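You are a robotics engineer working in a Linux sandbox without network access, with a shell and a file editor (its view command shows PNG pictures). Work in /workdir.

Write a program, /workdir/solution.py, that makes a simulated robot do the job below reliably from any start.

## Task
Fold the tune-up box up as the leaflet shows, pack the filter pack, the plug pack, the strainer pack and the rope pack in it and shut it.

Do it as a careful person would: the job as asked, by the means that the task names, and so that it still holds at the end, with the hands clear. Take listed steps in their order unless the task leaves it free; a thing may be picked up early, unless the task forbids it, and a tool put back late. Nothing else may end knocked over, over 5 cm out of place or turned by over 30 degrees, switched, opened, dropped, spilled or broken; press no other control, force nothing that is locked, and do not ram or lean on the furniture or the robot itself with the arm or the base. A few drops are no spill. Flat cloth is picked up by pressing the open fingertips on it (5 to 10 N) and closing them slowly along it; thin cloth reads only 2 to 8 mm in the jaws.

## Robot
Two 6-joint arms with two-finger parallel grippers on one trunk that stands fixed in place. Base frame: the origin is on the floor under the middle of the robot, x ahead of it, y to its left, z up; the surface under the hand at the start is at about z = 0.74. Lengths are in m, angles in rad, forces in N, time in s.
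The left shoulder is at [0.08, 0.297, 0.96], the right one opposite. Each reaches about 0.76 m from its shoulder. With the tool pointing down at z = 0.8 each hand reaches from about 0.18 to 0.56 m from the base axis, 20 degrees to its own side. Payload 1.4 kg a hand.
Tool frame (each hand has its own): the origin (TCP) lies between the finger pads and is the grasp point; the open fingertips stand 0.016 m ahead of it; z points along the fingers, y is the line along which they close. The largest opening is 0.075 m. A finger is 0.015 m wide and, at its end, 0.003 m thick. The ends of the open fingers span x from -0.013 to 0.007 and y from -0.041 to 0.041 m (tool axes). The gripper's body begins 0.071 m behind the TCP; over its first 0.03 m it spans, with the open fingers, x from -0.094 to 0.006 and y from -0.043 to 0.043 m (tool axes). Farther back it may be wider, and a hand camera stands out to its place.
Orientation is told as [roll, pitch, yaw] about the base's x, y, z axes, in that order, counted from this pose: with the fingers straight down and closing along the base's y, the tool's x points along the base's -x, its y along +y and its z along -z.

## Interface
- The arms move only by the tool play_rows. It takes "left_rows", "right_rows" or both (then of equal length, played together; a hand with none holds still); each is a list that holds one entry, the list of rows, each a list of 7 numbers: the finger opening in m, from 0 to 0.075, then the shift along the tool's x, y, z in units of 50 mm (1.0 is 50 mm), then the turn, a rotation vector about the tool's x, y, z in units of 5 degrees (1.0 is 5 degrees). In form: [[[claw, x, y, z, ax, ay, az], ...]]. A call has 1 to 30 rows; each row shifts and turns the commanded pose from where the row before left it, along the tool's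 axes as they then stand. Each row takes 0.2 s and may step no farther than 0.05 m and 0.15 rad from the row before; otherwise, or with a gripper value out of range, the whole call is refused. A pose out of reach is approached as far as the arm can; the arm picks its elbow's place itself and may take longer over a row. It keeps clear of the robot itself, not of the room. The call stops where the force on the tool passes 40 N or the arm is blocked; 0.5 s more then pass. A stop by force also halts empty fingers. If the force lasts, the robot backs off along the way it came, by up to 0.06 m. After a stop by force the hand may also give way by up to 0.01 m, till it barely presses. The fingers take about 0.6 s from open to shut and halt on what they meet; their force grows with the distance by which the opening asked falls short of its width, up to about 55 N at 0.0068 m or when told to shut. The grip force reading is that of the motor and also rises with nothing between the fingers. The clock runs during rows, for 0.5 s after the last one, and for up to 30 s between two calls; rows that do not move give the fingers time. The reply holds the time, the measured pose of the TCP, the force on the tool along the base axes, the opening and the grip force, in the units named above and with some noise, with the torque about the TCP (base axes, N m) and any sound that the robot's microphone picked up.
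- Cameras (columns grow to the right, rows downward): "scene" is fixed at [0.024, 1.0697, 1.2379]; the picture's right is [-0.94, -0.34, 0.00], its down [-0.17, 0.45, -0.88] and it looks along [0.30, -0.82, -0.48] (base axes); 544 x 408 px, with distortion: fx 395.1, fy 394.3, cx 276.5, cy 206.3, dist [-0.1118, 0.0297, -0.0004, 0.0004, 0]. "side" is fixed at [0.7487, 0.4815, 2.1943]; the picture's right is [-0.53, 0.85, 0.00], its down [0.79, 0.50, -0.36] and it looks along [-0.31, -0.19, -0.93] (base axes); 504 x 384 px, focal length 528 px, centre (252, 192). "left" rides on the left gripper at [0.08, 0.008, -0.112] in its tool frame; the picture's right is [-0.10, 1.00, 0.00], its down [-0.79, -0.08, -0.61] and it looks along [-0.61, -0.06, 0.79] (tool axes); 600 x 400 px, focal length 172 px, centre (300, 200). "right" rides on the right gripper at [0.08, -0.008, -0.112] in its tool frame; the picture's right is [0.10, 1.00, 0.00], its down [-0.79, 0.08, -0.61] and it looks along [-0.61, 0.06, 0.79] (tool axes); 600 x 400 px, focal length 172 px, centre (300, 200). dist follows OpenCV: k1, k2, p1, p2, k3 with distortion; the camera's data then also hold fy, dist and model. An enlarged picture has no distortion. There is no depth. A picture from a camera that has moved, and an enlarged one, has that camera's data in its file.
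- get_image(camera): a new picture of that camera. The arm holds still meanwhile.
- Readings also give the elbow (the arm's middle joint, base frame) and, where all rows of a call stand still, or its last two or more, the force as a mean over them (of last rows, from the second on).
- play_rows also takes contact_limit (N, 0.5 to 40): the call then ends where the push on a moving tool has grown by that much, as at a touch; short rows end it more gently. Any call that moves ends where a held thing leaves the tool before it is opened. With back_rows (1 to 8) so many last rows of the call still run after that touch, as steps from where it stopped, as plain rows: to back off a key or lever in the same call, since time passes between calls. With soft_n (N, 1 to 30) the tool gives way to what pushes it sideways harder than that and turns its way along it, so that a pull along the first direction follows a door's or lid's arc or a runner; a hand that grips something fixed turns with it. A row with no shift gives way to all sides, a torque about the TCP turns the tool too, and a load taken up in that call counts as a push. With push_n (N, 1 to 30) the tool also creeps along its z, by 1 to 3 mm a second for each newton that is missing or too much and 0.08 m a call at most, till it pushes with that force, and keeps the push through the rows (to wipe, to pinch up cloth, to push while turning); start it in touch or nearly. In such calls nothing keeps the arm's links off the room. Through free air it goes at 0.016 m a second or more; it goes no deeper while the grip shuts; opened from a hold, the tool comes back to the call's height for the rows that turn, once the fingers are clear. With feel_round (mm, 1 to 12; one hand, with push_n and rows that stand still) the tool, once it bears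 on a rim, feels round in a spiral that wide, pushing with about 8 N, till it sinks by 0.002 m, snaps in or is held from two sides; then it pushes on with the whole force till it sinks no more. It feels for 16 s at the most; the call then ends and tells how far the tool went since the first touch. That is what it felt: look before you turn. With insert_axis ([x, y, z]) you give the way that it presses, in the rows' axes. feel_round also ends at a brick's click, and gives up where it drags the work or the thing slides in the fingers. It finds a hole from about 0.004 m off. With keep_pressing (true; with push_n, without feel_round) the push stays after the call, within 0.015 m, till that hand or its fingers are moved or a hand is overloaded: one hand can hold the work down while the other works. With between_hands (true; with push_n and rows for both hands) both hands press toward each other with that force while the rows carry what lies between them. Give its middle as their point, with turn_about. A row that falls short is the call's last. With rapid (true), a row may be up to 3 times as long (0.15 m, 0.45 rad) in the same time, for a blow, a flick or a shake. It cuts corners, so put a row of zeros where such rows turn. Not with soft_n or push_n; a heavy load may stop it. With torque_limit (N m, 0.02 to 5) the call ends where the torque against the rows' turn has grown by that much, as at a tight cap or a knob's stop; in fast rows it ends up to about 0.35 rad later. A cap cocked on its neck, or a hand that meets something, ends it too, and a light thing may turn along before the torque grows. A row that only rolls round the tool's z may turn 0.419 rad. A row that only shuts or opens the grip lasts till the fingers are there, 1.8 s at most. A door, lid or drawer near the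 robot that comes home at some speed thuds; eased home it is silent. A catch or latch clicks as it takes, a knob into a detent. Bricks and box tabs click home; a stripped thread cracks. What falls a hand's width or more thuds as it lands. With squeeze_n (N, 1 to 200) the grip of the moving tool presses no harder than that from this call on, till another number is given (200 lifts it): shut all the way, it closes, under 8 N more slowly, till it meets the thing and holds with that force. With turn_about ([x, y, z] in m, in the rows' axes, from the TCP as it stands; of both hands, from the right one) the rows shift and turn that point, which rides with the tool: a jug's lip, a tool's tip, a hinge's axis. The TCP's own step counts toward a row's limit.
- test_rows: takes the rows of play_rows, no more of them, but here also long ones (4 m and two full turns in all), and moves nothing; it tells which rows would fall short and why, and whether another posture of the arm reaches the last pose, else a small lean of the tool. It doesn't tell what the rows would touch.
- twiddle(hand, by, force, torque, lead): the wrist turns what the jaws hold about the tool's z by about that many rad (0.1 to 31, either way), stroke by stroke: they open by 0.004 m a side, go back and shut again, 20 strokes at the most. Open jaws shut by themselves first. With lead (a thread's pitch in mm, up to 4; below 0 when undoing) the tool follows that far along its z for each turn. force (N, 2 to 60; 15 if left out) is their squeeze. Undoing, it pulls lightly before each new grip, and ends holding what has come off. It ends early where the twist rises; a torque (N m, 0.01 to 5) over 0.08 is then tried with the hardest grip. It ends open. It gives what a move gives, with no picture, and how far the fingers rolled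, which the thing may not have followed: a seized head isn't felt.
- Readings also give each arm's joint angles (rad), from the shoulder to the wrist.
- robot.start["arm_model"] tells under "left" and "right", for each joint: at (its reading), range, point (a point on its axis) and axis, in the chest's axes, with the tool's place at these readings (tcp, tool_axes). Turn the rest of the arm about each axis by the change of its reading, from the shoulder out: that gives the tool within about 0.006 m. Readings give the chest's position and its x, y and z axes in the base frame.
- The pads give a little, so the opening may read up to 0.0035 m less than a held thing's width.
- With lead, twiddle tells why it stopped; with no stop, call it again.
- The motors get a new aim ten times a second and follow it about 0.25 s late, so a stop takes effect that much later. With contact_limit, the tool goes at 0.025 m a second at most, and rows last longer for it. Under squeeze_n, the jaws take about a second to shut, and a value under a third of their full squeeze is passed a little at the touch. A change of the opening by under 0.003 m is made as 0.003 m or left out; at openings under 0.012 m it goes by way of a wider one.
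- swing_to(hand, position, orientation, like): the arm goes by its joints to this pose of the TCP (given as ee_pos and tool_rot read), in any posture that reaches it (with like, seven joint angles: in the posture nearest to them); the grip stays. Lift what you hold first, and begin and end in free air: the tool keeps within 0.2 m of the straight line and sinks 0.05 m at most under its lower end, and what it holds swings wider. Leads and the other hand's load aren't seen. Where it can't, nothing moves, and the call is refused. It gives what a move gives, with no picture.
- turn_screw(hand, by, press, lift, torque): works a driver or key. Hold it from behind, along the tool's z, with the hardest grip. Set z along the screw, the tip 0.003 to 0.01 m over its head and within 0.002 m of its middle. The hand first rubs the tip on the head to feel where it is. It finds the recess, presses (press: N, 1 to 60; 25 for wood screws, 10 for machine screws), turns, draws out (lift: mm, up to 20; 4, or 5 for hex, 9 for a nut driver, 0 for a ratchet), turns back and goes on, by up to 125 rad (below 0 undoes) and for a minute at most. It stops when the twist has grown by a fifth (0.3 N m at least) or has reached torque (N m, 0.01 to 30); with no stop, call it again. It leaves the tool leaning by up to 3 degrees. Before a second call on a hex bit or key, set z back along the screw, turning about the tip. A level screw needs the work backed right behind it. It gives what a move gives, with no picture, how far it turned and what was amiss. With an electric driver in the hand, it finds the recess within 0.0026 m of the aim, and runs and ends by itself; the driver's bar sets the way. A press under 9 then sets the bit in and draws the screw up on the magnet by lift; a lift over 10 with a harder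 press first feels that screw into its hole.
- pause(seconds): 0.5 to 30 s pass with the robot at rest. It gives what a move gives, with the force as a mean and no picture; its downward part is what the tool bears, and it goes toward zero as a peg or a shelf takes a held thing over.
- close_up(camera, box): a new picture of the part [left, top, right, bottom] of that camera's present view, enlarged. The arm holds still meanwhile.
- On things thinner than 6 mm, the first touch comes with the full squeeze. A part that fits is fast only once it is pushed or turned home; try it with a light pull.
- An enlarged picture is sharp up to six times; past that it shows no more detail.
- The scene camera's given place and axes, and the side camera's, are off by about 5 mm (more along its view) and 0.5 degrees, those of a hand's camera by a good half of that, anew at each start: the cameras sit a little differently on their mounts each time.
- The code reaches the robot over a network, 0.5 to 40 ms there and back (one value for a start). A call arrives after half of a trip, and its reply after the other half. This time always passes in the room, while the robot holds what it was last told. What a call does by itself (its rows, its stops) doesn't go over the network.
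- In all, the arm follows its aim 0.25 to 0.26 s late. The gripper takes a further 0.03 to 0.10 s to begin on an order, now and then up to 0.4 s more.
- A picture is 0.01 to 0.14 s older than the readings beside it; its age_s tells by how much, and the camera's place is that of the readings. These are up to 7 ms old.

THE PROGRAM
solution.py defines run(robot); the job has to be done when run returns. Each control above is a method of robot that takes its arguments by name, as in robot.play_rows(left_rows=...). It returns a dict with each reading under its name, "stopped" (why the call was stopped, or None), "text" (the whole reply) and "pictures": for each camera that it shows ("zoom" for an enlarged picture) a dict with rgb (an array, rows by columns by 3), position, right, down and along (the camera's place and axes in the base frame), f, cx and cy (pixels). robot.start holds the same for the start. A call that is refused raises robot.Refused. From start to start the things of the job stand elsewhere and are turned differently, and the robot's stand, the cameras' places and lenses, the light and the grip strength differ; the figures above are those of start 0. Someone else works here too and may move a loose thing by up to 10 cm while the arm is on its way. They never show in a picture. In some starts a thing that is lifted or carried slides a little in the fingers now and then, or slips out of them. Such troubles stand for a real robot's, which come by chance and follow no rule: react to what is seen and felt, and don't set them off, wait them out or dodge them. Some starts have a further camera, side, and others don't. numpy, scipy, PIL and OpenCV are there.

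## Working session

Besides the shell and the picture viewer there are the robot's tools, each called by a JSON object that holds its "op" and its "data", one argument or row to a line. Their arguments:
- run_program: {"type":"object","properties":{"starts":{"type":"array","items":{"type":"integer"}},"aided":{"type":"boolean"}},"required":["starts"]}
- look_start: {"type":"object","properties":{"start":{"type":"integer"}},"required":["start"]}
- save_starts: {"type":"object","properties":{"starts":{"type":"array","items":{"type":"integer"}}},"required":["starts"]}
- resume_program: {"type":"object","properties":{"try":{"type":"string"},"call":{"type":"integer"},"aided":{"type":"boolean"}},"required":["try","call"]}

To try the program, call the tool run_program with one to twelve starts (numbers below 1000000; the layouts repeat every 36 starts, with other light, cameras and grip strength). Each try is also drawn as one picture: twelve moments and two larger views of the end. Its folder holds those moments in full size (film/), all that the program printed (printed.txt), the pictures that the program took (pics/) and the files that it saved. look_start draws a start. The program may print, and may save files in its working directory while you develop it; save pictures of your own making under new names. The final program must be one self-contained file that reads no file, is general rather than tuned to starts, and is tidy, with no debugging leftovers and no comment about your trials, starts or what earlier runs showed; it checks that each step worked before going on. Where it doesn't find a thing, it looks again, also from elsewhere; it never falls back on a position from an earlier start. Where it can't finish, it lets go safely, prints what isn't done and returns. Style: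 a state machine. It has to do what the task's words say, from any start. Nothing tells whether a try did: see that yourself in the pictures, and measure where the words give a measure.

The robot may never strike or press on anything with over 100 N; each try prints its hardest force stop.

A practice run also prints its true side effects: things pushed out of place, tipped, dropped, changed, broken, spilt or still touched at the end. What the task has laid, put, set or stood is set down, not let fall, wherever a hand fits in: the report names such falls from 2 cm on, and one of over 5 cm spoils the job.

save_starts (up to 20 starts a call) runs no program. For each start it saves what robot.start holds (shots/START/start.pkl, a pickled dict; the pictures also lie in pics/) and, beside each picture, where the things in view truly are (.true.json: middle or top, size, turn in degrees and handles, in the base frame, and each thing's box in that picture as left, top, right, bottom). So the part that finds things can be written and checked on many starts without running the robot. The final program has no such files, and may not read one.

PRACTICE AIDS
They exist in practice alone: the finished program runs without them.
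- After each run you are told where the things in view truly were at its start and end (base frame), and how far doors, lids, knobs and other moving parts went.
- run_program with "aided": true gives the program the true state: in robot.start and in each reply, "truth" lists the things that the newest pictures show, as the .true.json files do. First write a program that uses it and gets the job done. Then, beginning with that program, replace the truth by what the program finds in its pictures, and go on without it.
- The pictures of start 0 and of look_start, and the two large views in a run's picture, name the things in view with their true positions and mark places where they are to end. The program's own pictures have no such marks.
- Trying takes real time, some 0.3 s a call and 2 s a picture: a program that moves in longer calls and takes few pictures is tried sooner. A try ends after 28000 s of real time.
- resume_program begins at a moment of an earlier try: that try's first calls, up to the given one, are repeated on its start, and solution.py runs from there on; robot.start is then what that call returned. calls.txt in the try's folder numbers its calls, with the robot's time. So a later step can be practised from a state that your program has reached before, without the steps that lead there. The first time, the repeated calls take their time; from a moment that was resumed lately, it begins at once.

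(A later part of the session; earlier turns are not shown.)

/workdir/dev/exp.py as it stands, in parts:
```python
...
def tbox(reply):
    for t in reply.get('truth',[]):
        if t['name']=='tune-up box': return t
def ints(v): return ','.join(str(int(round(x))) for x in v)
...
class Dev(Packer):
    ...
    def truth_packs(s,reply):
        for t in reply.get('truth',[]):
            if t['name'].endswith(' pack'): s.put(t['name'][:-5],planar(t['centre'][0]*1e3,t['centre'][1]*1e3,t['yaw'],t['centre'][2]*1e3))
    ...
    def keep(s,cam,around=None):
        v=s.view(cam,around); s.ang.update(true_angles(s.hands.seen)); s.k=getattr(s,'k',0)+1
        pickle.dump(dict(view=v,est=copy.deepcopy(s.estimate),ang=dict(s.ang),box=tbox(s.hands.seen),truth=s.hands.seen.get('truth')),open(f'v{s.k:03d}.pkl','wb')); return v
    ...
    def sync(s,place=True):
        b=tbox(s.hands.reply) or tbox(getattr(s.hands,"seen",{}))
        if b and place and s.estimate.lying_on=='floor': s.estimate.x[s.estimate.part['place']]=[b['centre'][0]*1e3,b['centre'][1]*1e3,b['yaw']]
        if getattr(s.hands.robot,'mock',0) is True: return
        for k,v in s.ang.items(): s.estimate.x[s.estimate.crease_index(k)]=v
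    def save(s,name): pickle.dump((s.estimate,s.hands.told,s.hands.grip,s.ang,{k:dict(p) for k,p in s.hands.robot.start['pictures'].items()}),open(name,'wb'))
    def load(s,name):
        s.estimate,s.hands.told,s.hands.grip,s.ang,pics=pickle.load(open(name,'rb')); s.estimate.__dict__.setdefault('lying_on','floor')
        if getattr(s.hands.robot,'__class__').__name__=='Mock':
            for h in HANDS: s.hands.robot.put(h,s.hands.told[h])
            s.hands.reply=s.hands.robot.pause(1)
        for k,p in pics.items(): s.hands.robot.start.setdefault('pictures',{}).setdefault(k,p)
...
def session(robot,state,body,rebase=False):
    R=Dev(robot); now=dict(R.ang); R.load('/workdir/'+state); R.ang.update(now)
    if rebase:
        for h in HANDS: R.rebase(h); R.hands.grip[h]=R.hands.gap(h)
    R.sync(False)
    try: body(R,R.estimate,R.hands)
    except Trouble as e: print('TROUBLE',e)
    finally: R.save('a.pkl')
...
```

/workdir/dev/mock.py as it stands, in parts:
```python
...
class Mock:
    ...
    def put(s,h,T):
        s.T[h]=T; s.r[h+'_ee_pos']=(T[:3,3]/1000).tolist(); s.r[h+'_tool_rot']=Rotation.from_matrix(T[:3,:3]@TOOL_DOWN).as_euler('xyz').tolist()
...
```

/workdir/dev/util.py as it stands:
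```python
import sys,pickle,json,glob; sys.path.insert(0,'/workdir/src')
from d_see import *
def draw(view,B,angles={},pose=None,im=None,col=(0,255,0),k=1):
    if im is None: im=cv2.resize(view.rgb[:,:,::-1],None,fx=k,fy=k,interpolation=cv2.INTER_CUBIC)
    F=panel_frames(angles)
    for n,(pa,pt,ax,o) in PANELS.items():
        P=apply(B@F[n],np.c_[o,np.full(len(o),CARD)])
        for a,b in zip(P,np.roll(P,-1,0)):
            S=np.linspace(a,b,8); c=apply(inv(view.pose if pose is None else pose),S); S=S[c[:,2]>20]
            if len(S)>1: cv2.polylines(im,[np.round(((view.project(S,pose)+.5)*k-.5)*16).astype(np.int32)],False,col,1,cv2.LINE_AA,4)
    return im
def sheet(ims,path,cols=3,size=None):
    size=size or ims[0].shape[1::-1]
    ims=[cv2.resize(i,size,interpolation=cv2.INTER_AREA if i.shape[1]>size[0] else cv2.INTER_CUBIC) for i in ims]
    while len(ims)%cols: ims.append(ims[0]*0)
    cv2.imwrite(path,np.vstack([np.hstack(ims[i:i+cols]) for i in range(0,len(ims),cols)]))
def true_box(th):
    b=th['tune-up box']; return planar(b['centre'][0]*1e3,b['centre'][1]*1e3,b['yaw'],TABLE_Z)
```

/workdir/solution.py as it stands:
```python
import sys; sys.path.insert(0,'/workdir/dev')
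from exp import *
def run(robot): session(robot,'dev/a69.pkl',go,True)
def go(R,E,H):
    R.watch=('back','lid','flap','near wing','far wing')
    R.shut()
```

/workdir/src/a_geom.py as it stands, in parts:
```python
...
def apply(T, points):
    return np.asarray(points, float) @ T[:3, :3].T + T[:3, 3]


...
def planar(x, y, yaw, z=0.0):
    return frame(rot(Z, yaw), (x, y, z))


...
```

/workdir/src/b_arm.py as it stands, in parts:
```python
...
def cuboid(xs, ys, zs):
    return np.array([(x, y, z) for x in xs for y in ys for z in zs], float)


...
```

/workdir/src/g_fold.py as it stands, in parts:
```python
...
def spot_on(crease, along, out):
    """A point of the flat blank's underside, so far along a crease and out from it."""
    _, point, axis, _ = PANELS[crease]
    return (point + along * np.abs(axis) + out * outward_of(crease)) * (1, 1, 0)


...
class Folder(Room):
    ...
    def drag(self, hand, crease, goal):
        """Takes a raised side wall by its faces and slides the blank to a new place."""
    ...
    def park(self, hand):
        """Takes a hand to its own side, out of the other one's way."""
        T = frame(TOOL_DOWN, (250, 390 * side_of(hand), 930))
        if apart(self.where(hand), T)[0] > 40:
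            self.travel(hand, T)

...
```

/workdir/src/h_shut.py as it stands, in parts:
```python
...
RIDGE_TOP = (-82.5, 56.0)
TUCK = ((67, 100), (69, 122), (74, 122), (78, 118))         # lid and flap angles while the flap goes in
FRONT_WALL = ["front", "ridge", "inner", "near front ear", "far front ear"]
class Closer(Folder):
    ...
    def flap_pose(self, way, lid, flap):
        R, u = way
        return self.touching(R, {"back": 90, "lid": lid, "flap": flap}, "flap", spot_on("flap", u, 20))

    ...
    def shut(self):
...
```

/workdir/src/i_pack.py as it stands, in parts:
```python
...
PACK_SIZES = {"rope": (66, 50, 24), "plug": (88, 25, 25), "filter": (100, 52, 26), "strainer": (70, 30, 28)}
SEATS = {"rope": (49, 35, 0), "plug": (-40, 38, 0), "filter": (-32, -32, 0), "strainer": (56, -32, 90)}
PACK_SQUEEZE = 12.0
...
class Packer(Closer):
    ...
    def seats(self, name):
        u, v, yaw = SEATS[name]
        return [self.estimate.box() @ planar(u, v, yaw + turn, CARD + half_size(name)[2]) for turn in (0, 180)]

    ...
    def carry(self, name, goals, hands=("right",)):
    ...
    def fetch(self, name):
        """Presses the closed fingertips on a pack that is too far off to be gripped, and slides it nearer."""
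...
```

```bash
cd /workdir; sed -n 1,250p src/g_fold.py
```

```text
from f_plan import *


# ---------------------------------------------------------------- folding

TIP_POINT = np.array([1.0, 0.0, TIP])
TIP_CORNERS = cuboid((-6, 6), (-3, 3), (0,))
EVERYTHING = ("table", *PANELS)
FLAT = 6.0
HOVER = 6.0
EAR_PEAK = 148.0
FORK_ANGLE = 85.0
ARMS_APART = 20.0

# The inner fingertip's way round the front crease: inward, upward, the hand's outward lean and its opening.
FRONT_SWEEP = ((-122, 8, 35, 0), (-72, 8, 35, 0), (-64, 27, 35, 6), (-50, 50, 35, 24), (-29, 65, 35, 40), (0, 73, 35, 45),
               (22, 76, 35, 45), (36, 69, 33, 45), (42, 54, 20, 46), (39, 40, 8, 41), (31, 29, 0, 33), (20, 21, 0, 22),
               (10, 18, 0, 13))
PALM_EDGE = np.array([-94.0, 0.0, -71.0])


def leaning(tilt, toward, camera):
    """Tool orientation that leans from the vertical toward one heading, with the camera toward another."""
    return rot(rot(Z, toward) @ Y, tilt) @ aim(-Z, rot(Z, camera) @ X)


def leanings(tilts):
    return [(tilt, leaning(tilt, toward, camera)) for tilt in tilts for camera in range(0, 360, 30)
            for toward in (range(0, 360, 45) if tilt else (0,))]


def outward_of(crease):
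    """The way from a crease to its panel's free edge, in the flat blank."""
    return np.cross(Z, PANELS[crease][2])


def width_of(crease):
    _, point, _, outline = PANELS[crease]
    return 58.3 if crease == "ridge" else ((outline - point[:2]) @ outward_of(crease)[:2]).max()


def spot_on(crease, along, out):
    """A point of the flat blank's underside, so far along a crease and out from it."""
    _, point, axis, _ = PANELS[crease]
    return (point + along * np.abs(axis) + out * outward_of(crease)) * (1, 1, 0)


class Straddle:
    """Open fingers astride a crease: the inner one stands on the flat card, the outer one beyond the free edge."""

    def __init__(self, estimate, hand, crease, along, side, pitch):
        self.estimate, self.hand, self.crease = estimate, hand, crease
        self.along, self.side, self.pitch = along, side, pitch
        self.place()

    def place(self):
        """Lays out the inner fingertip's spot, as far from the crease as the opening allows."""
        parent, _, axis, _ = PANELS[self.crease]
        F = self.estimate.frames()[parent]
        angles = self.estimate.angles()
        self.angle = angles[self.crease] + angles["inner"] * (self.crease == "ridge")
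        self.width, self.top_roll = width_of(self.crease), 53.0 if self.crease == "ridge" else 42.0
        spare = 4.5 if self.angle < FLAT else 6.0
        self.inset = min(0.85 * self.width, OPEN - spare - self.width * cosd(0.88 * self.angle))
        self.point = apply(F, spot_on(self.crease, self.along, -self.inset) + CARD * Z)
        self.axis, self.out = F[:3, :3] @ axis, F[:3, :3] @ outward_of(self.crease)
        self.upright = aim(-Z, self.side * self.axis) @ rot(Y, self.pitch)

    def inner_tip(self, gap):
        x = np.interp(self.pitch, (-5, 5), (-5, 7))
        return np.array([x, -np.sign(self.upright[:, 1] @ self.out) * gap / 2, TIP])

    def pose(self, roll, gap=OPEN, height=0.0):
        return tip_pose(rot(self.axis, roll) @ self.upright, self.point + height * Z, self.inner_tip(gap))

    def stand_at(self, T, gap):
        """Takes over the spot where the inner fingertip really stands."""
        point = apply(T, self.inner_tip(gap))
        self.inset -= (point - self.point) @ self.out
        self.point = point

    def stuck_gap(self, roll):
        """The opening at a roll, while the free edge keeps its place on the outer pad."""
        across = self.width * sind(self.angle) - CARD + self.inset * sind(roll)
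        return self.inset * cosd(roll) + math.sqrt(self.width ** 2 - across ** 2)


class Folder(Room):
    ATTEMPTS = 8

    # -- choosing postures

    def ease(self, hand, poses, gap, touched, blocks, enough=15.0):
        """How comfortably a hand passes through poses; below zero it can't."""
        least = enough
        for T, around in zip(poses, blocks if isinstance(blocks, list) else itertools.repeat(blocks)):
            if posture(hand, T)[1] < -3:
                return -99.0
            least = min(least, self.joint_room(hand, T) - 5, self.room(hand, T, gap, around, touched))
            if least < 0:
                return -99.0
        return least

    def best(self, rated, what):
        score, choice = max(rated, key=lambda option: option[0], default=(-99.0, None))
        self.note(f"best {what}: {score:.1f}")
        if score < -50:
            raise Trouble("no room to " + what)
        return choice

    def low_panels(self):
        """The table and the panels that lie on it."""
        return ["table"] + [name for name, slab in zip(PANELS, panel_slabs(self.estimate.frames()))
                            if slab[:, 2].max() < TABLE_Z + 14]

    def floor_holds(self, hand, spots, blocks):
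        """Ways to hold the floor down with closed fingers, each as (ease, cost, pose)."""
        box, low, holds = self.estimate.box(), self.low_panels(), []
        for (cost, spot), (tilt, R) in itertools.product(spots, leanings((0, 15, 28))):
            if R[1, 2] * side_of(hand) < 0.01:
                T = tip_pose(R, apply(box, (*spot, CARD)), TIP_POINT)
                holds.append((self.ease(hand, [T], 0, low, blocks), cost + 0.12 * tilt, T))
        return holds

    def plan_together(self, hand, jobs, holds, what):
        """Picks a hold for the other hand and, for each job, one of its ways (ease, cost, balls, details)."""
        jobs = [[way for way in ways if way[0] >= 0] for ways in jobs]
        rated = []
        for ease, cost, T in sorted((hold for hold in holds if hold[0] >= 0), key=lambda hold: hold[1] - hold[0])[:60]:
            holder = coarse_balls(other(hand), T, 0)
            picks = []
            for ways in jobs:
                rooms = [min(ease, way[0], ball_gap(way[2], holder) - 9) for way in ways]
                picks.append(max(((room - way[1] if room >= 0 else -99.0, way[3]) for room, way in zip(rooms, ways)),
                                 key=lambda pick: pick[0], default=(-99.0, None)))
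            rated.append((min(score for score, _ in picks) - cost, (T, [details for _, details in picks])))
        return self.best(rated, what)

    def way_through(self, hand, poses, gaps, touched, blocks, cost, details):
        ease = self.ease(hand, poses, max(gaps), touched, blocks)
        balls = np.vstack([coarse_balls(hand, T, gap) for T, gap in zip(poses, gaps)]) if ease >= 0 else None
        return ease, cost, balls, details

    # -- holding the blank down

    def press(self, hand, R, point, force, **options):
        """Turns the tool about the point where it touches, and presses down there."""
        T = tip_pose(R, apply(self.where(hand), point), point)
        return self.go(hand, self.pushing(hand, T, -force * Z, point), **{"speed": 60.0, "settle": 1, **options})

    def bear_down(self, hand, T, force, point=TIP_POINT, within=1.5):
        """Sets a point of the fingers down at a pose, feels the touch and presses."""
        self.home_in(hand, shift(0, 0, HOVER) @ T, within=within)
        free = self.hands.force(hand)[2]
        for depth in (3, 6, 9):
            self.go(hand, shift(0, 0, -depth) @ T, speed=25, settle=1)
            if self.hands.force(hand)[2] > 4.5 + max(free, 0):
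                break
        else:
            raise Trouble("the fingers found nothing to press on")
        self.note(f"#touched {depth}", hand)
        self.press(hand, T[:3, :3], point, force + 0.3 * (force - self.hands.force(hand)[2]))
        self.note("#pressed", hand)

    def hold_down(self, hand, T):
        self.travel(hand, shift(0, 0, 60) @ T, grip=0)
        self.bear_down(hand, T, 17, within=4)
        self.note("hold", hand)

    def lift_off(self, hand, height=60.0, gap=None):
        """Stops pressing, opens if asked to, and rises from where the hand really is."""
        T = shift(0, 0, 3) @ self.where(hand)
        self.go(hand, T, speed=120, settle=1)
        if gap is not None:
            self.hands.set_grip(hand, gap, squeeze_n=200)
        self.go(hand, shift(0, 0, height) @ T, speed=120)
        self.rebase(hand)

    # -- folding a panel up with one hand

    def plan_straddle(self, creases, hands):
        blocks, rated = self.blocks(), []
        for crease, hand, side, pitch in itertools.product(creases, hands, (-1, 1), (-20, -10, 0, 10, 20)):
            middle, span = (237, 25) if "wing" in crease else (0, 20 if crease == "ridge" else 50)
            for along in (middle - span, middle, middle + span):
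                p = Straddle(self.estimate, hand, crease, along, side, pitch)
                poses = [p.pose(-3, height=40), p.pose(-3, height=-8), p.pose(p.top_roll + 3, 62), p.pose(37, 13)]
                rated.append((self.ease(hand, poses, OPEN, EVERYTHING, blocks, 25) - 0.25 * abs(pitch)
                              - 0.02 * abs(along - middle), p))
        return self.best(rated, "fold the " + " or ".join(creases))

    def roll_through(self, p, stages, force, grip=None, **options):
        """Takes the hand through (roll, opening) stages while its inner fingertip keeps pressing."""
        p.stand_at(self.where(p.hand), self.hands.gap(p.hand))
        aims = [self.pushing(p.hand, p.pose(roll, gap), -force * Z, p.inner_tip(gap)) for roll, gap in stages]
        self.go(p.hand, *aims, grip=grip or [gap for _, gap in stages], speed=45, turn=20, **options)
        self.note(f"#roll {stages[-1][0]} inset {p.inset:.1f}", p.hand)

    def prise(self, p):
        """Stands the outer finger on the table, squeezes the edge of a flat panel and rolls it up a little."""
        hand, roll, outer_tip = p.hand, -3.0, p.inner_tip(-OPEN)
        self.bear_down(hand, p.pose(roll), 23, outer_tip)
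        for _ in range(6):
            torque = np.dot(self.hands.reply[hand + "_wrist_torque"], p.axis)
            self.note(f"#level {roll:.1f} lever {1000 * torque / self.hands.force(hand)[2]:.0f}", hand)
            if 1000 * torque < 28 * self.hands.force(hand)[2]:
                break
            roll += 0.8
            self.press(hand, p.pose(roll)[:3, :3], outer_tip * (1, 0.5, 1), 23)
        self.go(hand, grip=50, settle=3, squeeze_n=16)
        self.note("#shut", hand)
        if self.hands.gap(hand) > 55:
            self.roll_up(p, ((7, 20), (32, p.top_roll)), 22)

    def lever(self, p):
        """Takes a low panel by its edge."""
        self.bear_down(p.hand, p.pose(0), 18, p.inner_tip(OPEN))
        self.roll_through(p, [(0, p.stuck_gap(0))], 18, grip=34, settle=3, squeeze_n=9)
        self.roll_up(p, ((10, 20), (30, 40)), 17)

    def roll_up(self, p, legs, force):
        """Rolls a panel up by its edge, which sticks to the outer finger."""
        for rolls in legs:
            p.stand_at(self.where(p.hand), self.hands.gap(p.hand))
            self.roll_through(p, [(roll, p.stuck_gap(roll) - 1.5) for roll in rolls], force, grip=34, squeeze_n=9)
        self.hands.pause(5)
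        self.note("held", p.hand)
        self.roll_through(p, [(legs[-1][-1] - 3, OPEN)], 6, squeeze_n=200, settle=1)
        self.go(p.hand, p.pose(legs[-1][-1] - 8, height=30), speed=100)

    def clamp(self, p):
        """Bends a raised panel far over with the outer finger."""
        roll = 35.0
        self.bear_down(p.hand, p.pose(0), 16, p.inner_tip(OPEN))
        parallel = p.inset * cosd(roll) + 5
        self.roll_through(p, [(0, 66), (9, 54), (18, 0.5 * (54 + parallel))], 16, squeeze_n=14)
        self.roll_through(p, [(roll, parallel)], 15)
        self.roll_through(p, [(roll, 13)], 15)
        self.hands.pause(10)
        self.note("held", p.hand)
        self.roll_through(p, [(roll, 40), (12, 68)], 8, squeeze_n=200)

    def fold_up(self, crease, least, hands=HANDS):
        """Bends a panel over, again and again, until it stays at the least angle."""
        p = self.plan_straddle([crease], hands)
        self.park(other(p.hand))
        self.travel(p.hand, p.pose(0, height=max(45, p.width * sind(p.angle) + 12)), grip=OPEN)
        for _ in range(self.ATTEMPTS):
            self.look(p.hand)
            p.place()
```

```bash
cd /workdir; sed -n 250,500p src/g_fold.py; cat dev/mock.py
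```

```text
            p.place()
            if p.angle >= least:
                return
            (self.prise if p.angle < FLAT else self.lever if p.angle < 39 else self.clamp)(p)
            self.go(p.hand, shift(0, 0, 25) @ self.where(p.hand), p.pose(0, height=70), grip=OPEN, speed=100, settle=1,
                    squeeze_n=200)
            self.rebase(p.hand)
            self.disturbed(crease)
        raise Trouble(f"the {crease} does not stay up")

    # -- moving the blank

    def take_wall(self, hand, grasp, gap, squeeze):
        """Grips a wall by its faces, at a pose given relative to the floor."""
        self.travel(hand, self.estimate.frames()["floor"] @ grasp @ shift(0, 0, -45), grip=gap)
        self.look(hand)
        self.home_in(hand, self.estimate.frames()["floor"] @ grasp, within=2)
        self.hands.set_grip(hand, 0, squeeze_n=squeeze)
        self.note("gripped", hand)
        if not 1.2 < self.hands.gap(hand) < 14:
            raise Trouble("the fingers missed the wall")

    def drag(self, hand, crease, goal):
        """Takes a raised side wall by its faces and slides the blank to a new place."""
        box, blocks, rated = self.estimate.box(), self.blocks(), []
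        for along, side, pitch in itertools.product((-40, 0, 40), (-1, 1), (-20, 0, 20)):
            point = apply(panel_frames(self.estimate.angles())[crease], spot_on(crease, along, 25) + CARD / 2 * Z)
            grasp = tip_pose(aim(-Z, side * Y) @ rot(Y, pitch), point, TIP_POINT)
            ease = min(self.ease(hand, [box @ grasp], 30, EVERYTHING, blocks),
                       *(self.joint_room(hand, blend(box, goal, s) @ grasp) - 5 for s in (0.5, 1)))
            rated.append((ease - 0.1 * abs(pitch) if ease >= 0 else -99, grasp))
        grasp = self.best(rated, "take hold of the blank")
        self.take_wall(hand, grasp, 36, 25)
        box = self.estimate.box()
        self.go(hand, *[blend(box, goal, s) @ grasp for s in np.linspace(0, 1, 6)[1:]], speed=90, turn=20, settle=2)
        self.note("dragged", hand)
        arrived = self.where(hand) @ inv(grasp)
        self.estimate.x[self.estimate.part["place"]] = *arrived[:2, 3], heading(arrived[:, 0])
        self.lift_off(hand, gap=30)
        self.disturbed(crease)

    # -- turning the ears in

    def touching(self, R, angles, panel, spot):
        """The pose in which the closed fingers touch a panel's outer face at a spot, or else its free edge."""
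        F = self.estimate.frames(changes=angles)[panel]
        normal = -F[:3, 2]
        T = tip_pose(R, apply(F, spot) - normal * (TIP_CORNERS @ R.T @ normal).min(), TIP_POINT)
        away = normal if normal[2] > 0.5 else unit(normal * (1, 1, 0))
        slab = Blocks({panel: panel_block(panel, F)})
        balls = finger_balls(T, 0)
        step = 0.0
        while (depth := -slab.gaps(balls + np.r_[step * away, 0])[0]) > 0.5:
            step += depth
        return shift(step * away) @ T

    def ear_pose(self, ear, R, angle):
        side = PANELS[ear][0]
        spot = spot_on(ear, np.sign(PANELS[side][1][0]) * 120, 45)
        return self.touching(R, {ear: angle, side: FORK_ANGLE}, ear, spot)

    def fork_poses(self, side, end):
        """Poses in which the fingers stand on the floor at one end of a side wall, with the wall between them."""
        _, point, axis, _ = PANELS[side]
        for along, camera, pitch in itertools.product((36, 48, 60), (-1, 1), (-32, -22, -12, 0, 12, 22, 32)):
            R = rot(axis, FORK_ANGLE - 90) @ aim(-Z, camera * Y) @ rot(Y, pitch)
            tip = (np.interp(pitch, (-5, 5), (-5, 7)), 0, TIP)
            yield 0.1 * abs(pitch), self.estimate.box() @ tip_pose(R, (point[0], end * along, CARD), tip)

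    def ear_ways(self, hand, ear):
        """Tool orientations to push an ear with."""
        side, angles, ways = PANELS[ear][0], (-20, 0, 35, 70, 110, EAR_PEAK), []
        blocks = [self.blocks({ear: max(a, 0), side: FORK_ANGLE}) for a in angles]
        touched = [ear, *self.low_panels()]
        for tilt, R in leanings((0, 14, 26)):
            if posture(hand, self.ear_pose(ear, R, 90))[1] > 5:
                poses = [self.ear_pose(ear, R, a) for a in angles]
                ways.append(self.way_through(hand, poses, [0] * len(poses), touched, blocks, 0.1 * tilt, R))
        return ways

    def fork(self, hand, T):
        """Keeps a side wall upright between the fingers and presses the blank down."""
        self.travel(hand, shift(0, 0, 72) @ T, grip=36)
        self.go(hand, shift(0, 0, 20) @ T, shift(0, 0, HOVER) @ T, grip=[36, 24], speed=70)
        self.hands.set_grip(hand, 5)
        self.bear_down(hand, T, 17, within=4)
        self.note("fork", hand)

    def push_ear(self, hand, ear, R, peak):
        first = self.estimate.angles()[ear] - 22
        poses = [self.ear_pose(ear, R, a) for a in np.linspace(first, peak, 9)]
        self.travel(hand, shift(0, 0, 50) @ poses[0], grip=0)
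        self.go(hand, *poses, speed=70, settle=1)
        self.note("peak", hand)
        self.hands.pause(8)
        back = [self.ear_pose(ear, R, a) for a in np.linspace(peak, 60, 4)[1:]]
        self.go(hand, *back, shift(0, 0, 50) @ back[-1], speed=100)

    def turn_back_ear(self, ear):
        """The right hand keeps the side wall from tipping in, which would jam the ear on the card below."""
        side, touched = PANELS[ear][0], [PANELS[ear][0], *self.low_panels()]
        blocks = self.blocks({ear: EAR_PEAK, side: FORK_ANGLE})
        holds = [(self.ease("right", [T, shift(0, 0, 50) @ T], 30, touched, blocks), cost, T)
                 for cost, T in self.fork_poses(side, -1)]
        hold, (R,) = self.plan_together("left", [self.ear_ways("left", ear)], holds, "turn the " + ear + " in")
        self.park("left")
        self.fork("right", hold)
        self.push_ear("left", ear, R, EAR_PEAK)
        self.lift_off("right", 70, gap=30)
        self.disturbed(ear)

    def turn_front_ears(self, ears):
        """The back ears now prop the side walls, so the left hand only holds the floor."""
        spots = [(0.04 * abs(u) + 0.04 * (60 - v), (u, v)) for u in (-35, 0, 35) for v in (20, 50)]
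        holds = self.floor_holds("left", spots, self.blocks({ear: 140 for ear in ears}))
        hold, turns = self.plan_together("right", [self.ear_ways("right", ear) for ear in ears], holds,
                                         "turn the front ears in")
        self.park("right")
        self.hold_down("left", hold)
        for ear, R in zip(ears, turns):
            self.push_ear("right", ear, R, EAR_PEAK)
            self.disturbed(ear)
        self.lift_off("left", 70)

    def park(self, hand):
        """Takes a hand to its own side, out of the other one's way."""
        T = frame(TOOL_DOWN, (250, 390 * side_of(hand), 930))
        if apart(self.where(hand), T)[0] > 40:
            self.travel(hand, T)

    # -- rolling the front wall over

    def front_path(self):
        """Stages (pose, opening) in which the inner fingertip raises the front wall and wraps the inner wall round
        the ears, while the outer finger comes to back the front wall."""
        box = self.estimate.box()
        return [(box @ tip_pose(rot(X, lean) @ aim(-Z, -X), (-40, w - 86.6, z), (1, gap / 2, TIP)), gap)
                for w, z, lean, gap in FRONT_SWEEP]

    def palm_on_ridge(self):
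        """The pose in which the fingers enclose the front wall and the palm's edge rests on it."""
        return self.estimate.box() @ tip_pose(rot(Y, 24) @ aim(-Z, -X), (68, -83.3, 57), PALM_EDGE)

    def plan_front(self):
        touched = ["front", "ridge", "inner", "near front ear", "far front ear", *self.low_panels()]
        blocks = self.blocks({"front": 90, "ridge": 90, "inner": 90})
        poses, gaps = zip(*self.front_path())
        ease, cost, balls, _ = self.way_through("right", poses, gaps, touched, blocks, 0.0, None)
        if ease >= 0:
            ease = min(ease, self.joint_room("right", self.palm_on_ridge()) - 5)
            balls = np.vstack([balls, coarse_balls("right", self.palm_on_ridge(), 13)]) + (0, 0, 0, 10)
        spots = [(0.1 * abs(u + 35), (u, v)) for u in (-35, -10) for v in (35, 55)]
        return self.plan_together("right", [[(ease, cost, balls, None)]], self.floor_holds("left", spots, blocks),
                                  "roll the front wall over")[0]

    def sweep(self, hand, stages, push, **options):
        aims = [self.pushing(hand, T, push, (1, gap / 2, TIP)) for T, gap in stages]
        self.go(hand, *aims, grip=[gap for _, gap in stages], settle=1, **options)

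    def clicked(self):
        return "click" in self.hands.reply.get("heard", "")

    def lock_front(self):
        """Presses the ridge down with the palm and works the inner wall to and fro until its tabs click in."""
        hand = "right"
        self.hands.set_grip(hand, 0, squeeze_n=25)
        self.note("shut", hand)
        self.hands.set_grip(hand, 13, squeeze_n=200)
        T, inward = self.palm_on_ridge(), self.estimate.box()[:3, 1]
        T = shift(inward * ((apply(self.where(hand), TIP_POINT) - apply(T, TIP_POINT)) @ inward)) @ T
        self.go(hand, shift(0, 0, 8) @ T, speed=40, turn=15, settle=1)
        for depth in (0, 4, 8, 12):
            self.go(hand, shift(0, 0, -depth) @ T, speed=25, settle=1)
            self.note(f"down {depth}", hand)
            if self.clicked() or self.hands.force(hand)[2] > 14:
                break
        for force in (22, 26, 28, 30, 30, 32):
            for act in (lambda: self.press(hand, T[:3, :3], PALM_EDGE, force),
                        lambda: self.hands.set_grip(hand, 0, squeeze_n=30),
                        lambda: self.hands.set_grip(hand, 13, squeeze_n=200)):
                if self.clicked():
                    return True
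                act()
                self.note("work", hand)
        return self.clicked()

    def roll_front(self):
        hold = self.plan_front()
        self.park("right")
        self.hold_down("left", hold)
        self.travel("right", shift(0, 0, 50) @ self.front_path()[0][0], grip=0)
        self.look("right")
        path, inward = self.front_path(), self.estimate.box()[:3, 1]
        self.home_in("right", path[0][0], within=2)
        for stage in path[1:]:
            self.sweep("right", [stage], 2 * inward, speed=50, turn=20, squeeze_n=20)
        locked = self.lock_front()
        self.leave_front(locked)

    def leave_front(self, locked):
        self.go("right", shift(0, 0, 10) @ self.where("right"), grip=16, speed=60, squeeze_n=200)
        self.go("right", shift(0, 0, 10) @ self.front_path()[-1][0], speed=60, turn=20)
        self.lift_off("right", 60, gap=30 if locked else 16)
        self.lift_off("left", 70)
        self.disturbed("front")

    # -- folding the back wall up, with the lid on the table

    def plan_rock(self, plans):
        """Picks a grasp on a side wall and the first of the lists of tilts that the arm can follow."""
        rated = []
        for rank, tilts in enumerate(plans):
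            floors = [self.estimate.frames(changes={"back": tilt})["floor"] for tilt in tilts]
            blocks = [self.blocks({"back": tilt}) for tilt in (tilts[0], *tilts, tilts[-1])]
            for u, v, z, side, pitch in itertools.product((-96.5, 96.5), (-25, 0, 25), (27, 35), (-1, 1), range(0, 41, 4)):
                grasp = tip_pose(aim(-Z, side * Y) @ rot(Y, side * pitch), (u, v, z), TIP_POINT)
                poses = [F @ grasp for F in floors]
                poses = [poses[0] @ shift(0, 0, -45), *poses, poses[-1] @ shift(0, 0, -45)]
                ease = self.ease("left", poses, 20, ["near side", "far side"], blocks, 8)
                rated.append((ease - 0.2 * z - 8 * rank, (grasp, tilts[1:])))
        return self.best(rated, "tip the tray")

    def rock(self, *plans):
        """Takes the tray by a side wall and tips it about the back crease."""
        hand, self.estimate.lying_on = "left", "back"
        grasp, tilts = self.plan_rock([(self.estimate.angles()["back"], *tilts) for tilts in plans])
        self.park(other(hand))
        self.take_wall(hand, grasp, 30, 45)
        grasp = inv(self.estimate.frames()["floor"]) @ self.where(hand)
        pivot = apply(inv(grasp), PANELS["back"][1])
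        for a, b in zip((self.estimate.angles()["back"], *tilts), tilts):
            floors = [self.estimate.frames(changes={"back": t})["floor"] for t in np.linspace(a, b, 2 + int(abs(b - a) / 6))]
            self.go(hand, *[self.pushing(hand, F @ grasp, -2 * Z, pivot) for F in floors], speed=60, turn=18, settle=2)
            self.note(f"tilt {b}", hand)
            if b > a:
                self.hands.pause(10)
        self.go(hand, self.where(hand), grip=30, settle=2, squeeze_n=200)
        self.note("opened", hand)
        self.go(hand, self.where(hand) @ shift(0, 0, -45), speed=100)
        self.rebase(hand)
        if tilts[-1] <= 0:
            self.estimate.lying_on = "floor"
        self.disturbed("back")

    def tip_up(self):
        self.rock(*[(peak, 0.46 * peak) for peak in (93, 88, 83)])

    def tip_down(self):
        self.rock((0,))
"""dry run: python3 dev/mock.py [state.pkl]  (kinematics only)"""
import sys,pickle,os,runpy,copy; sys.path.insert(0,'/workdir/src'); sys.path.insert(0,'/workdir/dev')
from b_arm import *
class Mock:
    class Refused(Exception): pass
    mock=True; width=.003; sq=200
    def __init__(s):
        s.start=pickle.load(open('/workdir/shots/21/start.pkl','rb')); s.r=dict(s.start); s.r['stopped']=None; s.r['text']=''; s.n=0
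        s.start['stopped']=None
        s.T={h:Hands(s).pose(h) for h in HANDS}
    def put(s,h,T):
        s.T[h]=T; s.r[h+'_ee_pos']=(T[:3,3]/1000).tolist(); s.r[h+'_tool_rot']=Rotation.from_matrix(T[:3,:3]@TOOL_DOWN).as_euler('xyz').tolist()
    def play_rows(s,**k):
        s.sq=k.get('squeeze_n',s.sq); s.n+=1; assert set(k)<={'left_rows','right_rows','contact_limit','back_rows','soft_n','push_n','keep_pressing','torque_limit','squeeze_n','turn_about','rapid'},k
        for h in HANDS:
            if h+'_rows' in k:
                rows=k[h+'_rows'][0]; assert 1<=len(rows)<=30
                T=s.T[h]; z0=T[2,3] if abs(s.r[h+'_contact_force'][2])<10 and len(rows)<6 else -1e3 if len(rows)>=6 else T[2,3]+7
                for r in rows:
                    assert 0<=r[0]<=.075 and np.linalg.norm(r[1:4])<=1 and np.linalg.norm(r[4:])*5<=8.59,r
                    T=T@frame(from_rotvec(np.array(r[4:])*5),np.array(r[1:4])*50)
                s.put(h,T); s.r[h+'_finger_gap']=max(rows[-1][0],s.width if s.sq==12 else .003); s.r[h+'_contact_force']=[0,0,20*(s.T[h][2,3]<z0-5)]
        s.r['time']+=1; return copy.copy(s.r)
    def pause(s,seconds): return copy.copy(s.r)
    def swing_to(s,hand,position,orientation,like):
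        s.put(hand,frame(Rotation.from_euler('xyz',orientation).as_matrix()@TOOL_DOWN,np.array(position)*1e3)); return copy.copy(s.r)
    def pic(s,c):
        p=dict(s.start['pictures'][c])
        if c in HANDS:
            C=s.T[c]@camera_mount(c); p.update(position=C[:3,3]/1e3,right=C[:3,0],down=C[:3,1],along=C[:3,2],rgb=p['rgb']*0)
        return p
    def get_image(s,camera): return {'pictures':{camera:s.pic(camera)}}
    def close_up(s,camera,box): return {'pictures':{'zoom':s.pic(camera)}}
if __name__=='__main__':
    os.makedirs('/tmp/mock',exist_ok=True); os.chdir('/tmp/mock')
    m=Mock(); runpy.run_path('/workdir/solution.py')['run'](m); print('calls',m.n)
```

```bash
cd /workdir; ls runs/071_start21 runs/071_start21/*/ | head -50; python3 - <<'E'
import sys; sys.path.insert(0,'dev')
from exp import *
import glob
for f in sorted(glob.glob('runs/071_start21/v*.pkl'))+sorted(glob.glob('runs/069_start21/v*.pkl'))[-2:]:
    d=pickle.load(open(f,'rb')); b=d['box']
    if not b: continue
    B=planar(b['centre'][0]*1e3,b['centre'][1]*1e3,b['yaw'],740)
    print(f,d['view'].name,[ (t['name'],apply(inv(B),np.array(t['centre'])*1e3),round(t['yaw']-b['yaw'],1),t.get('tilt')) for t in d['truth'] if t['name'].endswith('pack')])
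E
```

```text
runs/071_start21:
a.pkl
calls.txt
film
film.png
pics
printed.txt
sheet.png
solution.py
v001.pkl
v002.pkl
v003.pkl

runs/071_start21/film/:
00_2254s.png
01_2254s.png
02_2254s.png
03_2254s.png
04_2254s.png
05_2254s.png
06_2313s.png
07_2313s.png
08_2313s.png
09_2313s.png
10_2313s.png
11_2313s.png

runs/071_start21/pics/:
1343_zoom.json
1343_zoom.png
1345_right.json
1345_right.png
1354_left.json
1354_left.png
1360_right.json
1360_right.png
1367_zoom.json
1367_zoom.png
1370_zoom.json
1370_zoom.png
1374_zoom.json
1374_zoom.png
runs/071_start21/v001.pkl right [('filter pack', array([-36., -33.,  16.]), -180.0, 0), ('plug pack', array([-46.,  39.,  15.]), 0.0, 0), ('strainer pack', array([ 56., -34.,  18.]), 90.0, 90), ('rope pack', array([45., 36., 15.]), -180.0, 0)]
runs/071_start21/v002.pkl left [('filter pack', array([-36., -34.,  16.]), -180.0, 0), ('plug pack', array([-47.,  38.,  15.]), 0.0, 0), ('strainer pack', array([ 56., -34.,  18.]), 90.0, 90), ('rope pack', array([45., 36., 15.]), -179.0, 0)]
runs/071_start21/v003.pkl right [('filter pack', array([-35., -34.,  16.]), -180.0, 0), ('plug pack', array([-46.,  38.,  15.]), 0.0, 0), ('strainer pack', array([ 57., -34.,  18.]), 89.0, 90), ('rope pack', array([46., 36., 15.]), -179.0, 0)]
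runs/069_start21/v013.pkl right [('filter pack', array([-36., -33.,  16.]), -180.0, 0), ('plug pack', array([-46.,  39.,  15.]), 0.0, 0), ('strainer pack', array([ 51., -36.,  83.]), 90.0, 90), ('rope pack', array([45., 36., 15.]), -180.0, 0)]
runs/069_start21/v014.pkl right [('filter pack', array([-36., -33.,  16.]), -180.0, 0), ('plug pack', array([-46.,  39.,  15.]), 0.0, 0), ('strainer pack', array([ 51., -36.,  83.]), 90.0, 90), ('rope pack', array([45., 36., 15.]), -180.0, 0)]
```

```bash
cd /workdir; python3 - <<'E'
import re
s=open('src/i_pack.py').read()
s=s.replace('SEATS = {"rope": (49, 35, 0), "plug": (-40, 38, 0), "filter": (-32, -32, 0), "strainer": (56, -32, 90)}','SEATS = {"rope": (40, 36, 0), "strainer": (-40, 47, 0), "filter": (25, -34, 0), "plug": (-57, -22, 90)}')
open('src/i_pack.py','w').write(s)
E
cat > solution.py <<'E'
import sys; sys.path.insert(0,'/workdir/dev')
from exp import *
def run(robot): session(robot,'dev/a65.pkl',go,True)
def go(R,E,H):
    R.watch=('back','lid','flap','near wing','far wing')
    R.shut()
E
python3 dev/mock.py | tail -3; grep -n "" runs/065_start21/calls.txt | tail -3
```

```text
19s off   | l -30,-47,140 F=0,0,0 g=3.0/0N
19s later   | l -30,-47,140 F=0,0,0 g=3.0/0N
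calls 19
1144:1144 2090.8 s play_rows
1145:1145 2091.9 s play_rows
1146:1146 2091.9 s close_up
```

{"op": "resume_program", "data": {
  "try": "065_start21",
  "call": 1146,
  "aided": true
}}

```text
start 21: the program ran to its end; ended at 2153 s after 28 calls; force stops 0; side effects: kit box lid is still touched; picture: runs/072_start21/film.png
truly, at the start (base frame, m): tune-up box middle [0.462, 0.039, 0.741], turned -1.0 degrees; filter pack middle [0.372, -0.276, 0.753], turned 173.0 degrees; tune-up box inside top [0.462, 0.041, 0.743], turned -1.0 degrees; plug pack middle [0.489, -0.223, 0.752], turned 16.0 degrees; strainer pack middle [0.621, -0.353, 0.754], turned 8.0 degrees; rope pack middle [0.631, -0.236, 0.752], turned -141.0 degrees; tune-up box left side middle [0.339, 0.042, 0.741], turned to 0.0 degrees (shut 90.0, open 0.0); tune-up box left front ear middle [0.337, -0.071, 0.741], turned to -0.0 degrees (shut 90.0, open 0.0); tune-up box left back ear middle [0.341, 0.154, 0.741], turned to 0.0 degrees (shut 90.0, open 0.0); tune-up box front wall middle [0.46, -0.074, 0.741], turned to -0.0 degrees (shut 90.0, open 0.0); tune-up box back wall middle [0.464, 0.153, 0.741], turned to -0.0 degrees (shut 90.0, open 0.0); tune-up box wall top middle [0.459, -0.104, 0.741], turned to -0.0 degrees (shut 90.0, open 0.0); tune-up box left lid wing middle [0.354, 0.266, 0.741], turned to 0.0 degrees (shut 90.0, open 0.0); tune-up box inner wall middle [0.459, -0.133, 0.741], turned to -0.0 degrees (shut 90.0, open 0.0); tune-up box lid middle [0.466, 0.261, 0.741], turned to 0.0 degrees (shut 90.0, open 0.0); tune-up box right side middle [0.585, 0.037, 0.741], turned to 0.0 degrees (shut 90.0, open 0.0)
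truly, at the end (base frame, m): tune-up box middle [0.395, 0.048, 0.742], turned 6.0 degrees; filter pack middle [0.372, -0.276, 0.753], turned 173.0 degrees; tune-up box inside top [0.395, 0.05, 0.743], turned 6.0 degrees; plug pack middle [0.489, -0.223, 0.752], turned 16.0 degrees; strainer pack middle [0.621, -0.353, 0.754], turned 8.0 degrees; rope pack middle [0.631, -0.236, 0.752], turned -141.0 degrees; tune-up box lid flap middle [0.4, -0.001, 0.875], turned to 90.2 degrees (shut 90.0, open 0.0); tune-up box wall top middle [0.404, -0.035, 0.795], turned to 80.3 degrees (shut 90.0, open 0.0); tune-up box inner wall middle [0.403, -0.031, 0.77], turned to 98.8 degrees (shut 90.0, open 0.0); tune-up box front wall middle [0.404, -0.039, 0.768], turned to 89.5 degrees (shut 90.0, open 0.0); tune-up box lid middle [0.393, 0.076, 0.844], turned to 60.2 degrees (shut 90.0, open 0.0); tune-up box left lid wing middle [0.303, 0.052, 0.829], turned to 92.6 degrees (shut 90.0, open 0.0); tune-up box right lid wing middle [0.485, 0.07, 0.829], turned to 91.5 degrees (shut 90.0, open 0.0); tune-up box left side middle [0.3, 0.038, 0.768], turned to 90.5 degrees (shut 90.0, open 0.0); tune-up box right side middle [0.492, 0.057, 0.768], turned to 88.7 degrees (shut 90.0, open 0.0); tune-up box left back ear middle [0.321, 0.124, 0.768], turned to 89.2 degrees (shut 90.0, open 0.0)
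truly, parts that move: tune-up box left side turns from 90 (shut) to 0 (open) degrees: 0 at the start, 0 to 90.5 on the way, 90.5 at the end; tune-up box left front ear turns from 90 (shut) to 0 (open) degrees: -0 at the start, -0 to 89.6 on the way, 89.6 at the end; tune-up box left back ear turns from 90 (shut) to 0 (open) degrees: 0 at the start, 0 to 90.1 on the way, 89.2 at the end; tune-up box front wall turns from 90 (shut) to 0 (open) degrees: -0 at the start, -0 to 89.7 on the way, 89.5 at the end; tune-up box back wall turns from 90 (shut) to 0 (open) degrees: -0 at the start, -0 to 90.5 on the way, 90.5 at the end; tune-up box wall top turns from 90 (shut) to 0 (open) degrees: -0 at the start, -0 to 80.3 on the way, 80.3 at the end; tune-up box left lid wing turns from 90 (shut) to 0 (open) degrees: 0 at the start, 0 to 92.6 on the way, 92.6 at the end; tune-up box inner wall turns from 90 (shut) to 0 (open) degrees: -0 at the start, -0 to 98.9 on the way, 98.8 at the end
best shut the lid: 13.5
left [ 0.  -0.5 -0.9] cam [-0.5  0.7 -0.4] u -30; right [-0.   0.7 -0.7] cam [-1. -0.  0.] u 0
  look r 0.73 d= [ 3.6 -1.4 -1.5] err [-1.2  1.9 -0.1]
2106s holding F=90 R=80 I=99 T=89 nS=90 nFE=90 nBE=87 nW=93 fS=89 fBE=84 box=397,71,0 | r -1,-80,56 F=2,-1,9 g=0.0/40N
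  look l 0.89 d= [-1.6 -0.7  1.7] err [-1.1  0.1 -0.4]
2120s down L:67.6 T:89.1 nW:92.6 fW:91.5  box=397,71,0 | l -31,-37,110 F=-2,2,1 g=0.0/40N
  look r 0.93 d= [ 0.3 -1.9 -1.2] err [-2.   2.6  0. ]
2123s ready B:90.4 L:67.5 T:89.1 nW:92.6 fW:91.5  box=397,70,0 | r 0,-76,102 F=-1,-1,1 g=0.0/40N
2124s tuck 67 100 L:67.9 T:90.7 nW:92.6 fW:91.5  box=397,72,0 | l -30,-37,110 F=0,1,0 g=0.0/39N | r -1,-72,99 F=-2,-2,2 g=0.0/40N
2125s tuck 69 122 L:70.5 T:91.9 nW:92.6 fW:91.5  box=397,79,2 | l -29,-39,106 F=-1,2,1 g=0.0/39N | r -1,-67,91 F=-2,-2,2 g=0.0/40N
2126s tuck 74 122 L:73.1 T:92.2 nW:92.6 fW:91.5  box=397,80,2 | l -30,-42,99 F=1,4,12 g=0.0/39N | r -1,-69,78 F=0,-2,1 g=0.0/40N
2128s tuck 78 118 L:73.0 T:92.2 nW:92.6 fW:91.5  box=397,80,2 | l -30,-43,96 F=0,10,26 g=0.0/39N | r -1,-72,67 F=1,0,1 g=0.0/40N
2129s away B:90.5 L:73.1 T:92.2 nW:92.6 fW:91.5  box=397,79,2 | l -30,-43,96 F=0,10,27 g=0.0/39N
2130s press 82 B:90.5 L:73.1 T:92.2 nW:92.6 fW:91.5  box=399,65,2 | l -29,-54,93 F=0,9,27 g=0.0/40N
2132s off L:60.3 T:90.2 nW:92.6 fW:91.5  box=395,48,6 | l -28,-56,154 F=0,1,-2 g=0.0/39N
2153s later L:60.2 T:90.2 nW:92.6 fW:91.5  box=395,48,6 | l -28,-57,155 F=0,0,0 g=0.0/39N
```

```bash
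cd /workdir; for r in 067 068 069; do echo == $r; cat runs/${r}_start21/solution.py | tail -n +3; done; cut -c1-200 runs/066_start21/printed.txt | tail -12; cut -c1-200 runs/069_start21/printed.txt | head -50
```

```text
== 067
def run(robot): session(robot,'dev/a65.pkl',go,True)
def go(R,E,H):
    R.watch=('back','lid','flap','near wing','far wing')
    R.sync(); R.shut()
== 068
def run(robot): session(robot,'dev/a65.pkl',go,True)
def go(R,E,H):
    R.watch=('back','lid','flap','near wing','far wing')
    R.sync(); R.shut()
== 069
def run(robot): session(robot,'dev/a65.pkl',go,True)
def show(R,name):
    for t in R.hands.reply.get('truth',[]):
        if t['name']==name+' pack':
            b=tbox(R.hands.reply); print('   ',name,ints(np.array(t['centre'])*1e3),b and ints(apply(inv(planar(b['centre'][0]*1e3,b['centre'][1]*1e3,b['yaw'])),np.array(t['centre'])*1e3)),t['yaw'],t['tilt'])
    R.truth_packs(R.hands.reply)
def go(R,E,H):
    R.watch=('back','lid','flap','near wing','far wing')
    R.sync()
    for n,p in dict(filter=(372,-276,173,753),plug=(489,-223,16,752.5),strainer=(621,-353,8,754),rope=(631,-236,-141,752)).items(): R.put(n,planar(*p))
    R.drag('left','near side',planar(395,25,0,TABLE_Z))
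    for n in ('plug','filter','rope','strainer'):
        if n=='rope': R.fetch(n); show(R,n)
        if n=='strainer':
            T=tip_pose(leaning(45,180,250),apply(R.things[n][0],half_size(n)*Z),TIP_POINT); R.travel('right',shift(0,0,40)@T,grip=0); R.home_in('right',shift(0,0,6)@T)
            R.go('right',*[R.pushing('right',shift(0,y,0)@T,-6*Z,TIP_POINT) for y in (0,0,20,40,60)],speed=40,settle=1); R.log('side','right'); R.lift_off('right'); show(R,n)
        R.carry(n,R.seats(n)); show(R,n)
    R.park('right'); R.shot('packed',('scene','side'))
2133s down B:90.5 L:68.6 T:89.1 nW:92.6 fW:91.5  box=398,74,0 | l 0,-38,107 F=0,2,1 g=0.0/39N
2136s ready B:90.5 L:68.6 T:89.1 nW:92.6 fW:91.5  box=398,74,0 | r 1,-78,100 F=0,-1,-1 g=0.0/40N
2137s tuck 68 92 B:90.5 L:68.6 T:89.1 nW:92.6 fW:91.5  box=398,74,0 | l 0,-38,107 F=-2,0,1 g=0.0/40N | r 0,-76,100 F=0,0,0 g=0.0/40N
2138s tuck 70 106 B:90.4 L:70.6 T:89.1 nW:92.6 fW:91.5  box=398,73,0 | l 0,-40,103 F=-1,2,0 g=0.0/39N | r 0,-74,92 F=0,-1,1 g=0.0/40N
2139s tuck 74 106 B:90.5 L:73.3 T:89.0 nW:92.6 fW:91.5  box=399,75,0 | l 1,-42,96 F=0,2,6 g=0.0/39N | r 0,-77,80 F=0,-1,2 g=0.0/40N
2141s tuck 78 104 B:90.5 L:73.3 T:88.8 nW:92.6 fW:91.5  box=399,75,0 | l 0,-42,94 F=-2,7,19 g=0.0/39N | r 0,-79,69 F=1,-2,1 g=0.0/40N
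2142s away B:90.5 L:73.4 T:87.9 nW:92.6 fW:91.5  box=399,74,0 | l 0,-43,94 F=-1,8,18 g=0.0/39N
2143s press 82 B:90.5 L:81.2 T:65.7 nW:92.6 fW:91.5  box=400,69,0 | l 2,-51,79 F=-1,1,3 g=0.0/40N
2144s press 86 B:90.5 L:84.5 T:49.9 nW:92.6 fW:91.5  box=400,69,0 | l 1,-51,72 F=0,1,5 g=0.0/39N
2145s press 90 B:90.5 L:87.3 T:20.7 nW:92.6 fW:91.5  box=400,69,0 | l 1,-52,64 F=0,2,9 g=0.0/40N
2146s press 93 B:90.5 L:87.9 T:10.2 nW:92.6 fW:91.5  box=400,69,0 | l 1,-52,62 F=-1,4,18 g=0.0/39N
2148s press 96 B:90.4 L:89.6 T:-51.2 nW:92.6 fW:91.5  box=400,69,0 | l 0,-52,57 F=0,7,21 g=0.0/40N
best take hold of the blank: 15.0
  look l 0.96 d= [ 1.1  1.8 -1.5] err [-0.7 -2.4 -0.5]
2097s gripped F=90 R=80 I=99 B=36 nS=90 nFE=90 nBE=87 nW=93 fS=89 fBE=84 box=398,69,0 | l -97,-40,27 F=1,0,0 g=2.4/27N
2099s dragged  box=396,28,0 | l -97,-82,28 F=1,0,2 g=2.4/27N
2102s after  box=396,27,0
best carry the plug pack: 12.0
2117s took plug T=89 fW=92 box=396,27,0 | r 91,-249,5 F=3,2,0 g=24.5/14N
  look r 0.77 d= [9.2 1.5 3.3] err [-9.  -2.6 -0. ]
2127s over  box=396,27,0 | r -44,39,40 F=-3,-5,-1 g=24.5/14N
2129s down  box=396,27,0 | r -45,38,11 F=-2,-4,6 g=24.5/14N
2132s left  box=396,27,0 | r -45,38,76 F=-1,0,-1 g=32.5/0N
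    plug 350,66,755 -46,39,755 0.0 0
best carry the filter pack: 7.2
2142s took filter  box=396,27,0 | r -18,-301,6 F=-1,0,0 g=50.8/11N
  look r 0.71 d= [-1.3  1.2  1.6] err [-8.2 -3.3  0.1]
2152s over  box=396,27,0 | r -36,-33,41 F=1,0,0 g=50.8/11N
2154s down  box=396,27,0 | r -36,-33,9 F=-1,-1,4 g=50.8/11N
2156s left  box=396,27,0 | r -37,-34,77 F=2,2,-2 g=58.8/0N
    filter 360,-6,756 -36,-33,756 -180.0 0
best reach the rope pack: 24.0
2166s hover [ 0.5  0.1 -0.9] [-149.1  -16.7    0. ]  box=396,27,0 | r 244,-260,31 F=0,0,-2 g=0.0/41N
2168s pressed  box=396,27,0 | r 239,-261,23 F=-5,-2,9 g=0.0/40N
2172s pulled  box=396,27,0 | r 99,-276,28 F=3,0,4 g=0.0/41N
    rope 487,-247,752 91,-274,752 -141.0 0
best carry the rope pack: 10.8
2187s took rope  box=396,27,0 | r 99,-270,5 F=1,-1,1 g=49.3/7N
  look r 0.66 d= [-4.  -2.2 -0.5] err [-5.5 -1.7 -0.1]
2200s over  box=396,27,0 | r 49,35,39 F=-1,1,0 g=49.3/8N
2202s down  box=396,27,0 | r 49,35,6 F=-3,-3,4 g=49.3/8N
2205s left  box=396,27,0 | r 49,34,71 F=-1,-1,-1 g=57.0/0N
    rope 441,63,755 45,36,755 -180.0 0
2219s side  box=396,27,0 | r 208,-322,7 F=-4,0,4 g=0.0/40N
    strainer 624,-356,754 228,-383,754 8.0 0
best carry the strainer pack: 8.9
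2233s took strainer  box=396,27,0 | r 233,-382,6 F=-1,0,0 g=27.3/9N
  look r 0.92 d= [-4.9 -2.2  0.5] err [-2.2 -0.3 -0.1]
2245s over  box=396,27,0 | r 55,-33,40 F=-5,-3,0 g=27.3/9N
2247s down  box=396,27,0 | r 55,-34,10 F=0,0,5 g=27.3/9N
2250s left  box=396,27,0 | r 55,-35,75 F=1,-1,-2 g=37.4/0N
    strainer 451,-6,758 55,-33,758 89.0 90
```

```bash
cd /workdir; python3 - <<'E'
s=open('src/h_shut.py').read()
s=s.replace('spot_on("flap", u, 20))','spot_on("flap", u, 26))')
s=s.replace('TUCK = ((67, 100), (69, 122), (74, 122), (78, 118)) ','TUCK = ((67, 100), (68, 116), (73, 116), (78, 112)) ')
open('src/h_shut.py','w').write(s)
E
cat > solution.py <<'E'
import sys; sys.path.insert(0,'/workdir/dev')
from exp import *
def run(robot): session(robot,'dev/a65.pkl',go,True)
def show(R,name):
    for t in R.hands.reply.get('truth',[]):
        if t['name']==name+' pack':
            b=tbox(R.hands.reply); print('   ',name,ints(np.array(t['centre'])*1e3),b and ints(apply(inv(planar(b['centre'][0]*1e3,b['centre'][1]*1e3,b['yaw'])),np.array(t['centre'])*1e3)),t['yaw'],t['tilt'])
    R.truth_packs(R.hands.reply)
def go(R,E,H):
    R.watch=('back','lid','flap','near wing','far wing')
    R.sync()
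    for n,p in dict(filter=(372,-276,173,753),plug=(489,-223,16,752.5),strainer=(621,-353,8,754),rope=(631,-236,-141,752)).items(): R.put(n,planar(*p))
    R.drag('left','near side',planar(395,25,0,TABLE_Z)); R.sync()
    look=R.look; R.look=lambda h:R.keep(h); note=R.note; R.note=lambda *a:None
    for n in ('filter','rope','strainer','plug'):
        if n=='rope': R.fetch(n); show(R,n)
        R.carry(n,R.seats(n)); show(R,n)
    R.park('right'); R.keep('scene',apply(E.box(),cuboid((-150,150),(-150,200),(0,60)))); R.save('packed.pkl'); R.look=look; R.note=note
    R.shut()
E
python3 dev/mock.py | tail -3
```

```text
78s off   | l 0,-47,140 F=0,0,0 g=3.0/0N
78s later   | l 0,-47,140 F=0,0,0 g=3.0/0N
calls 78
```

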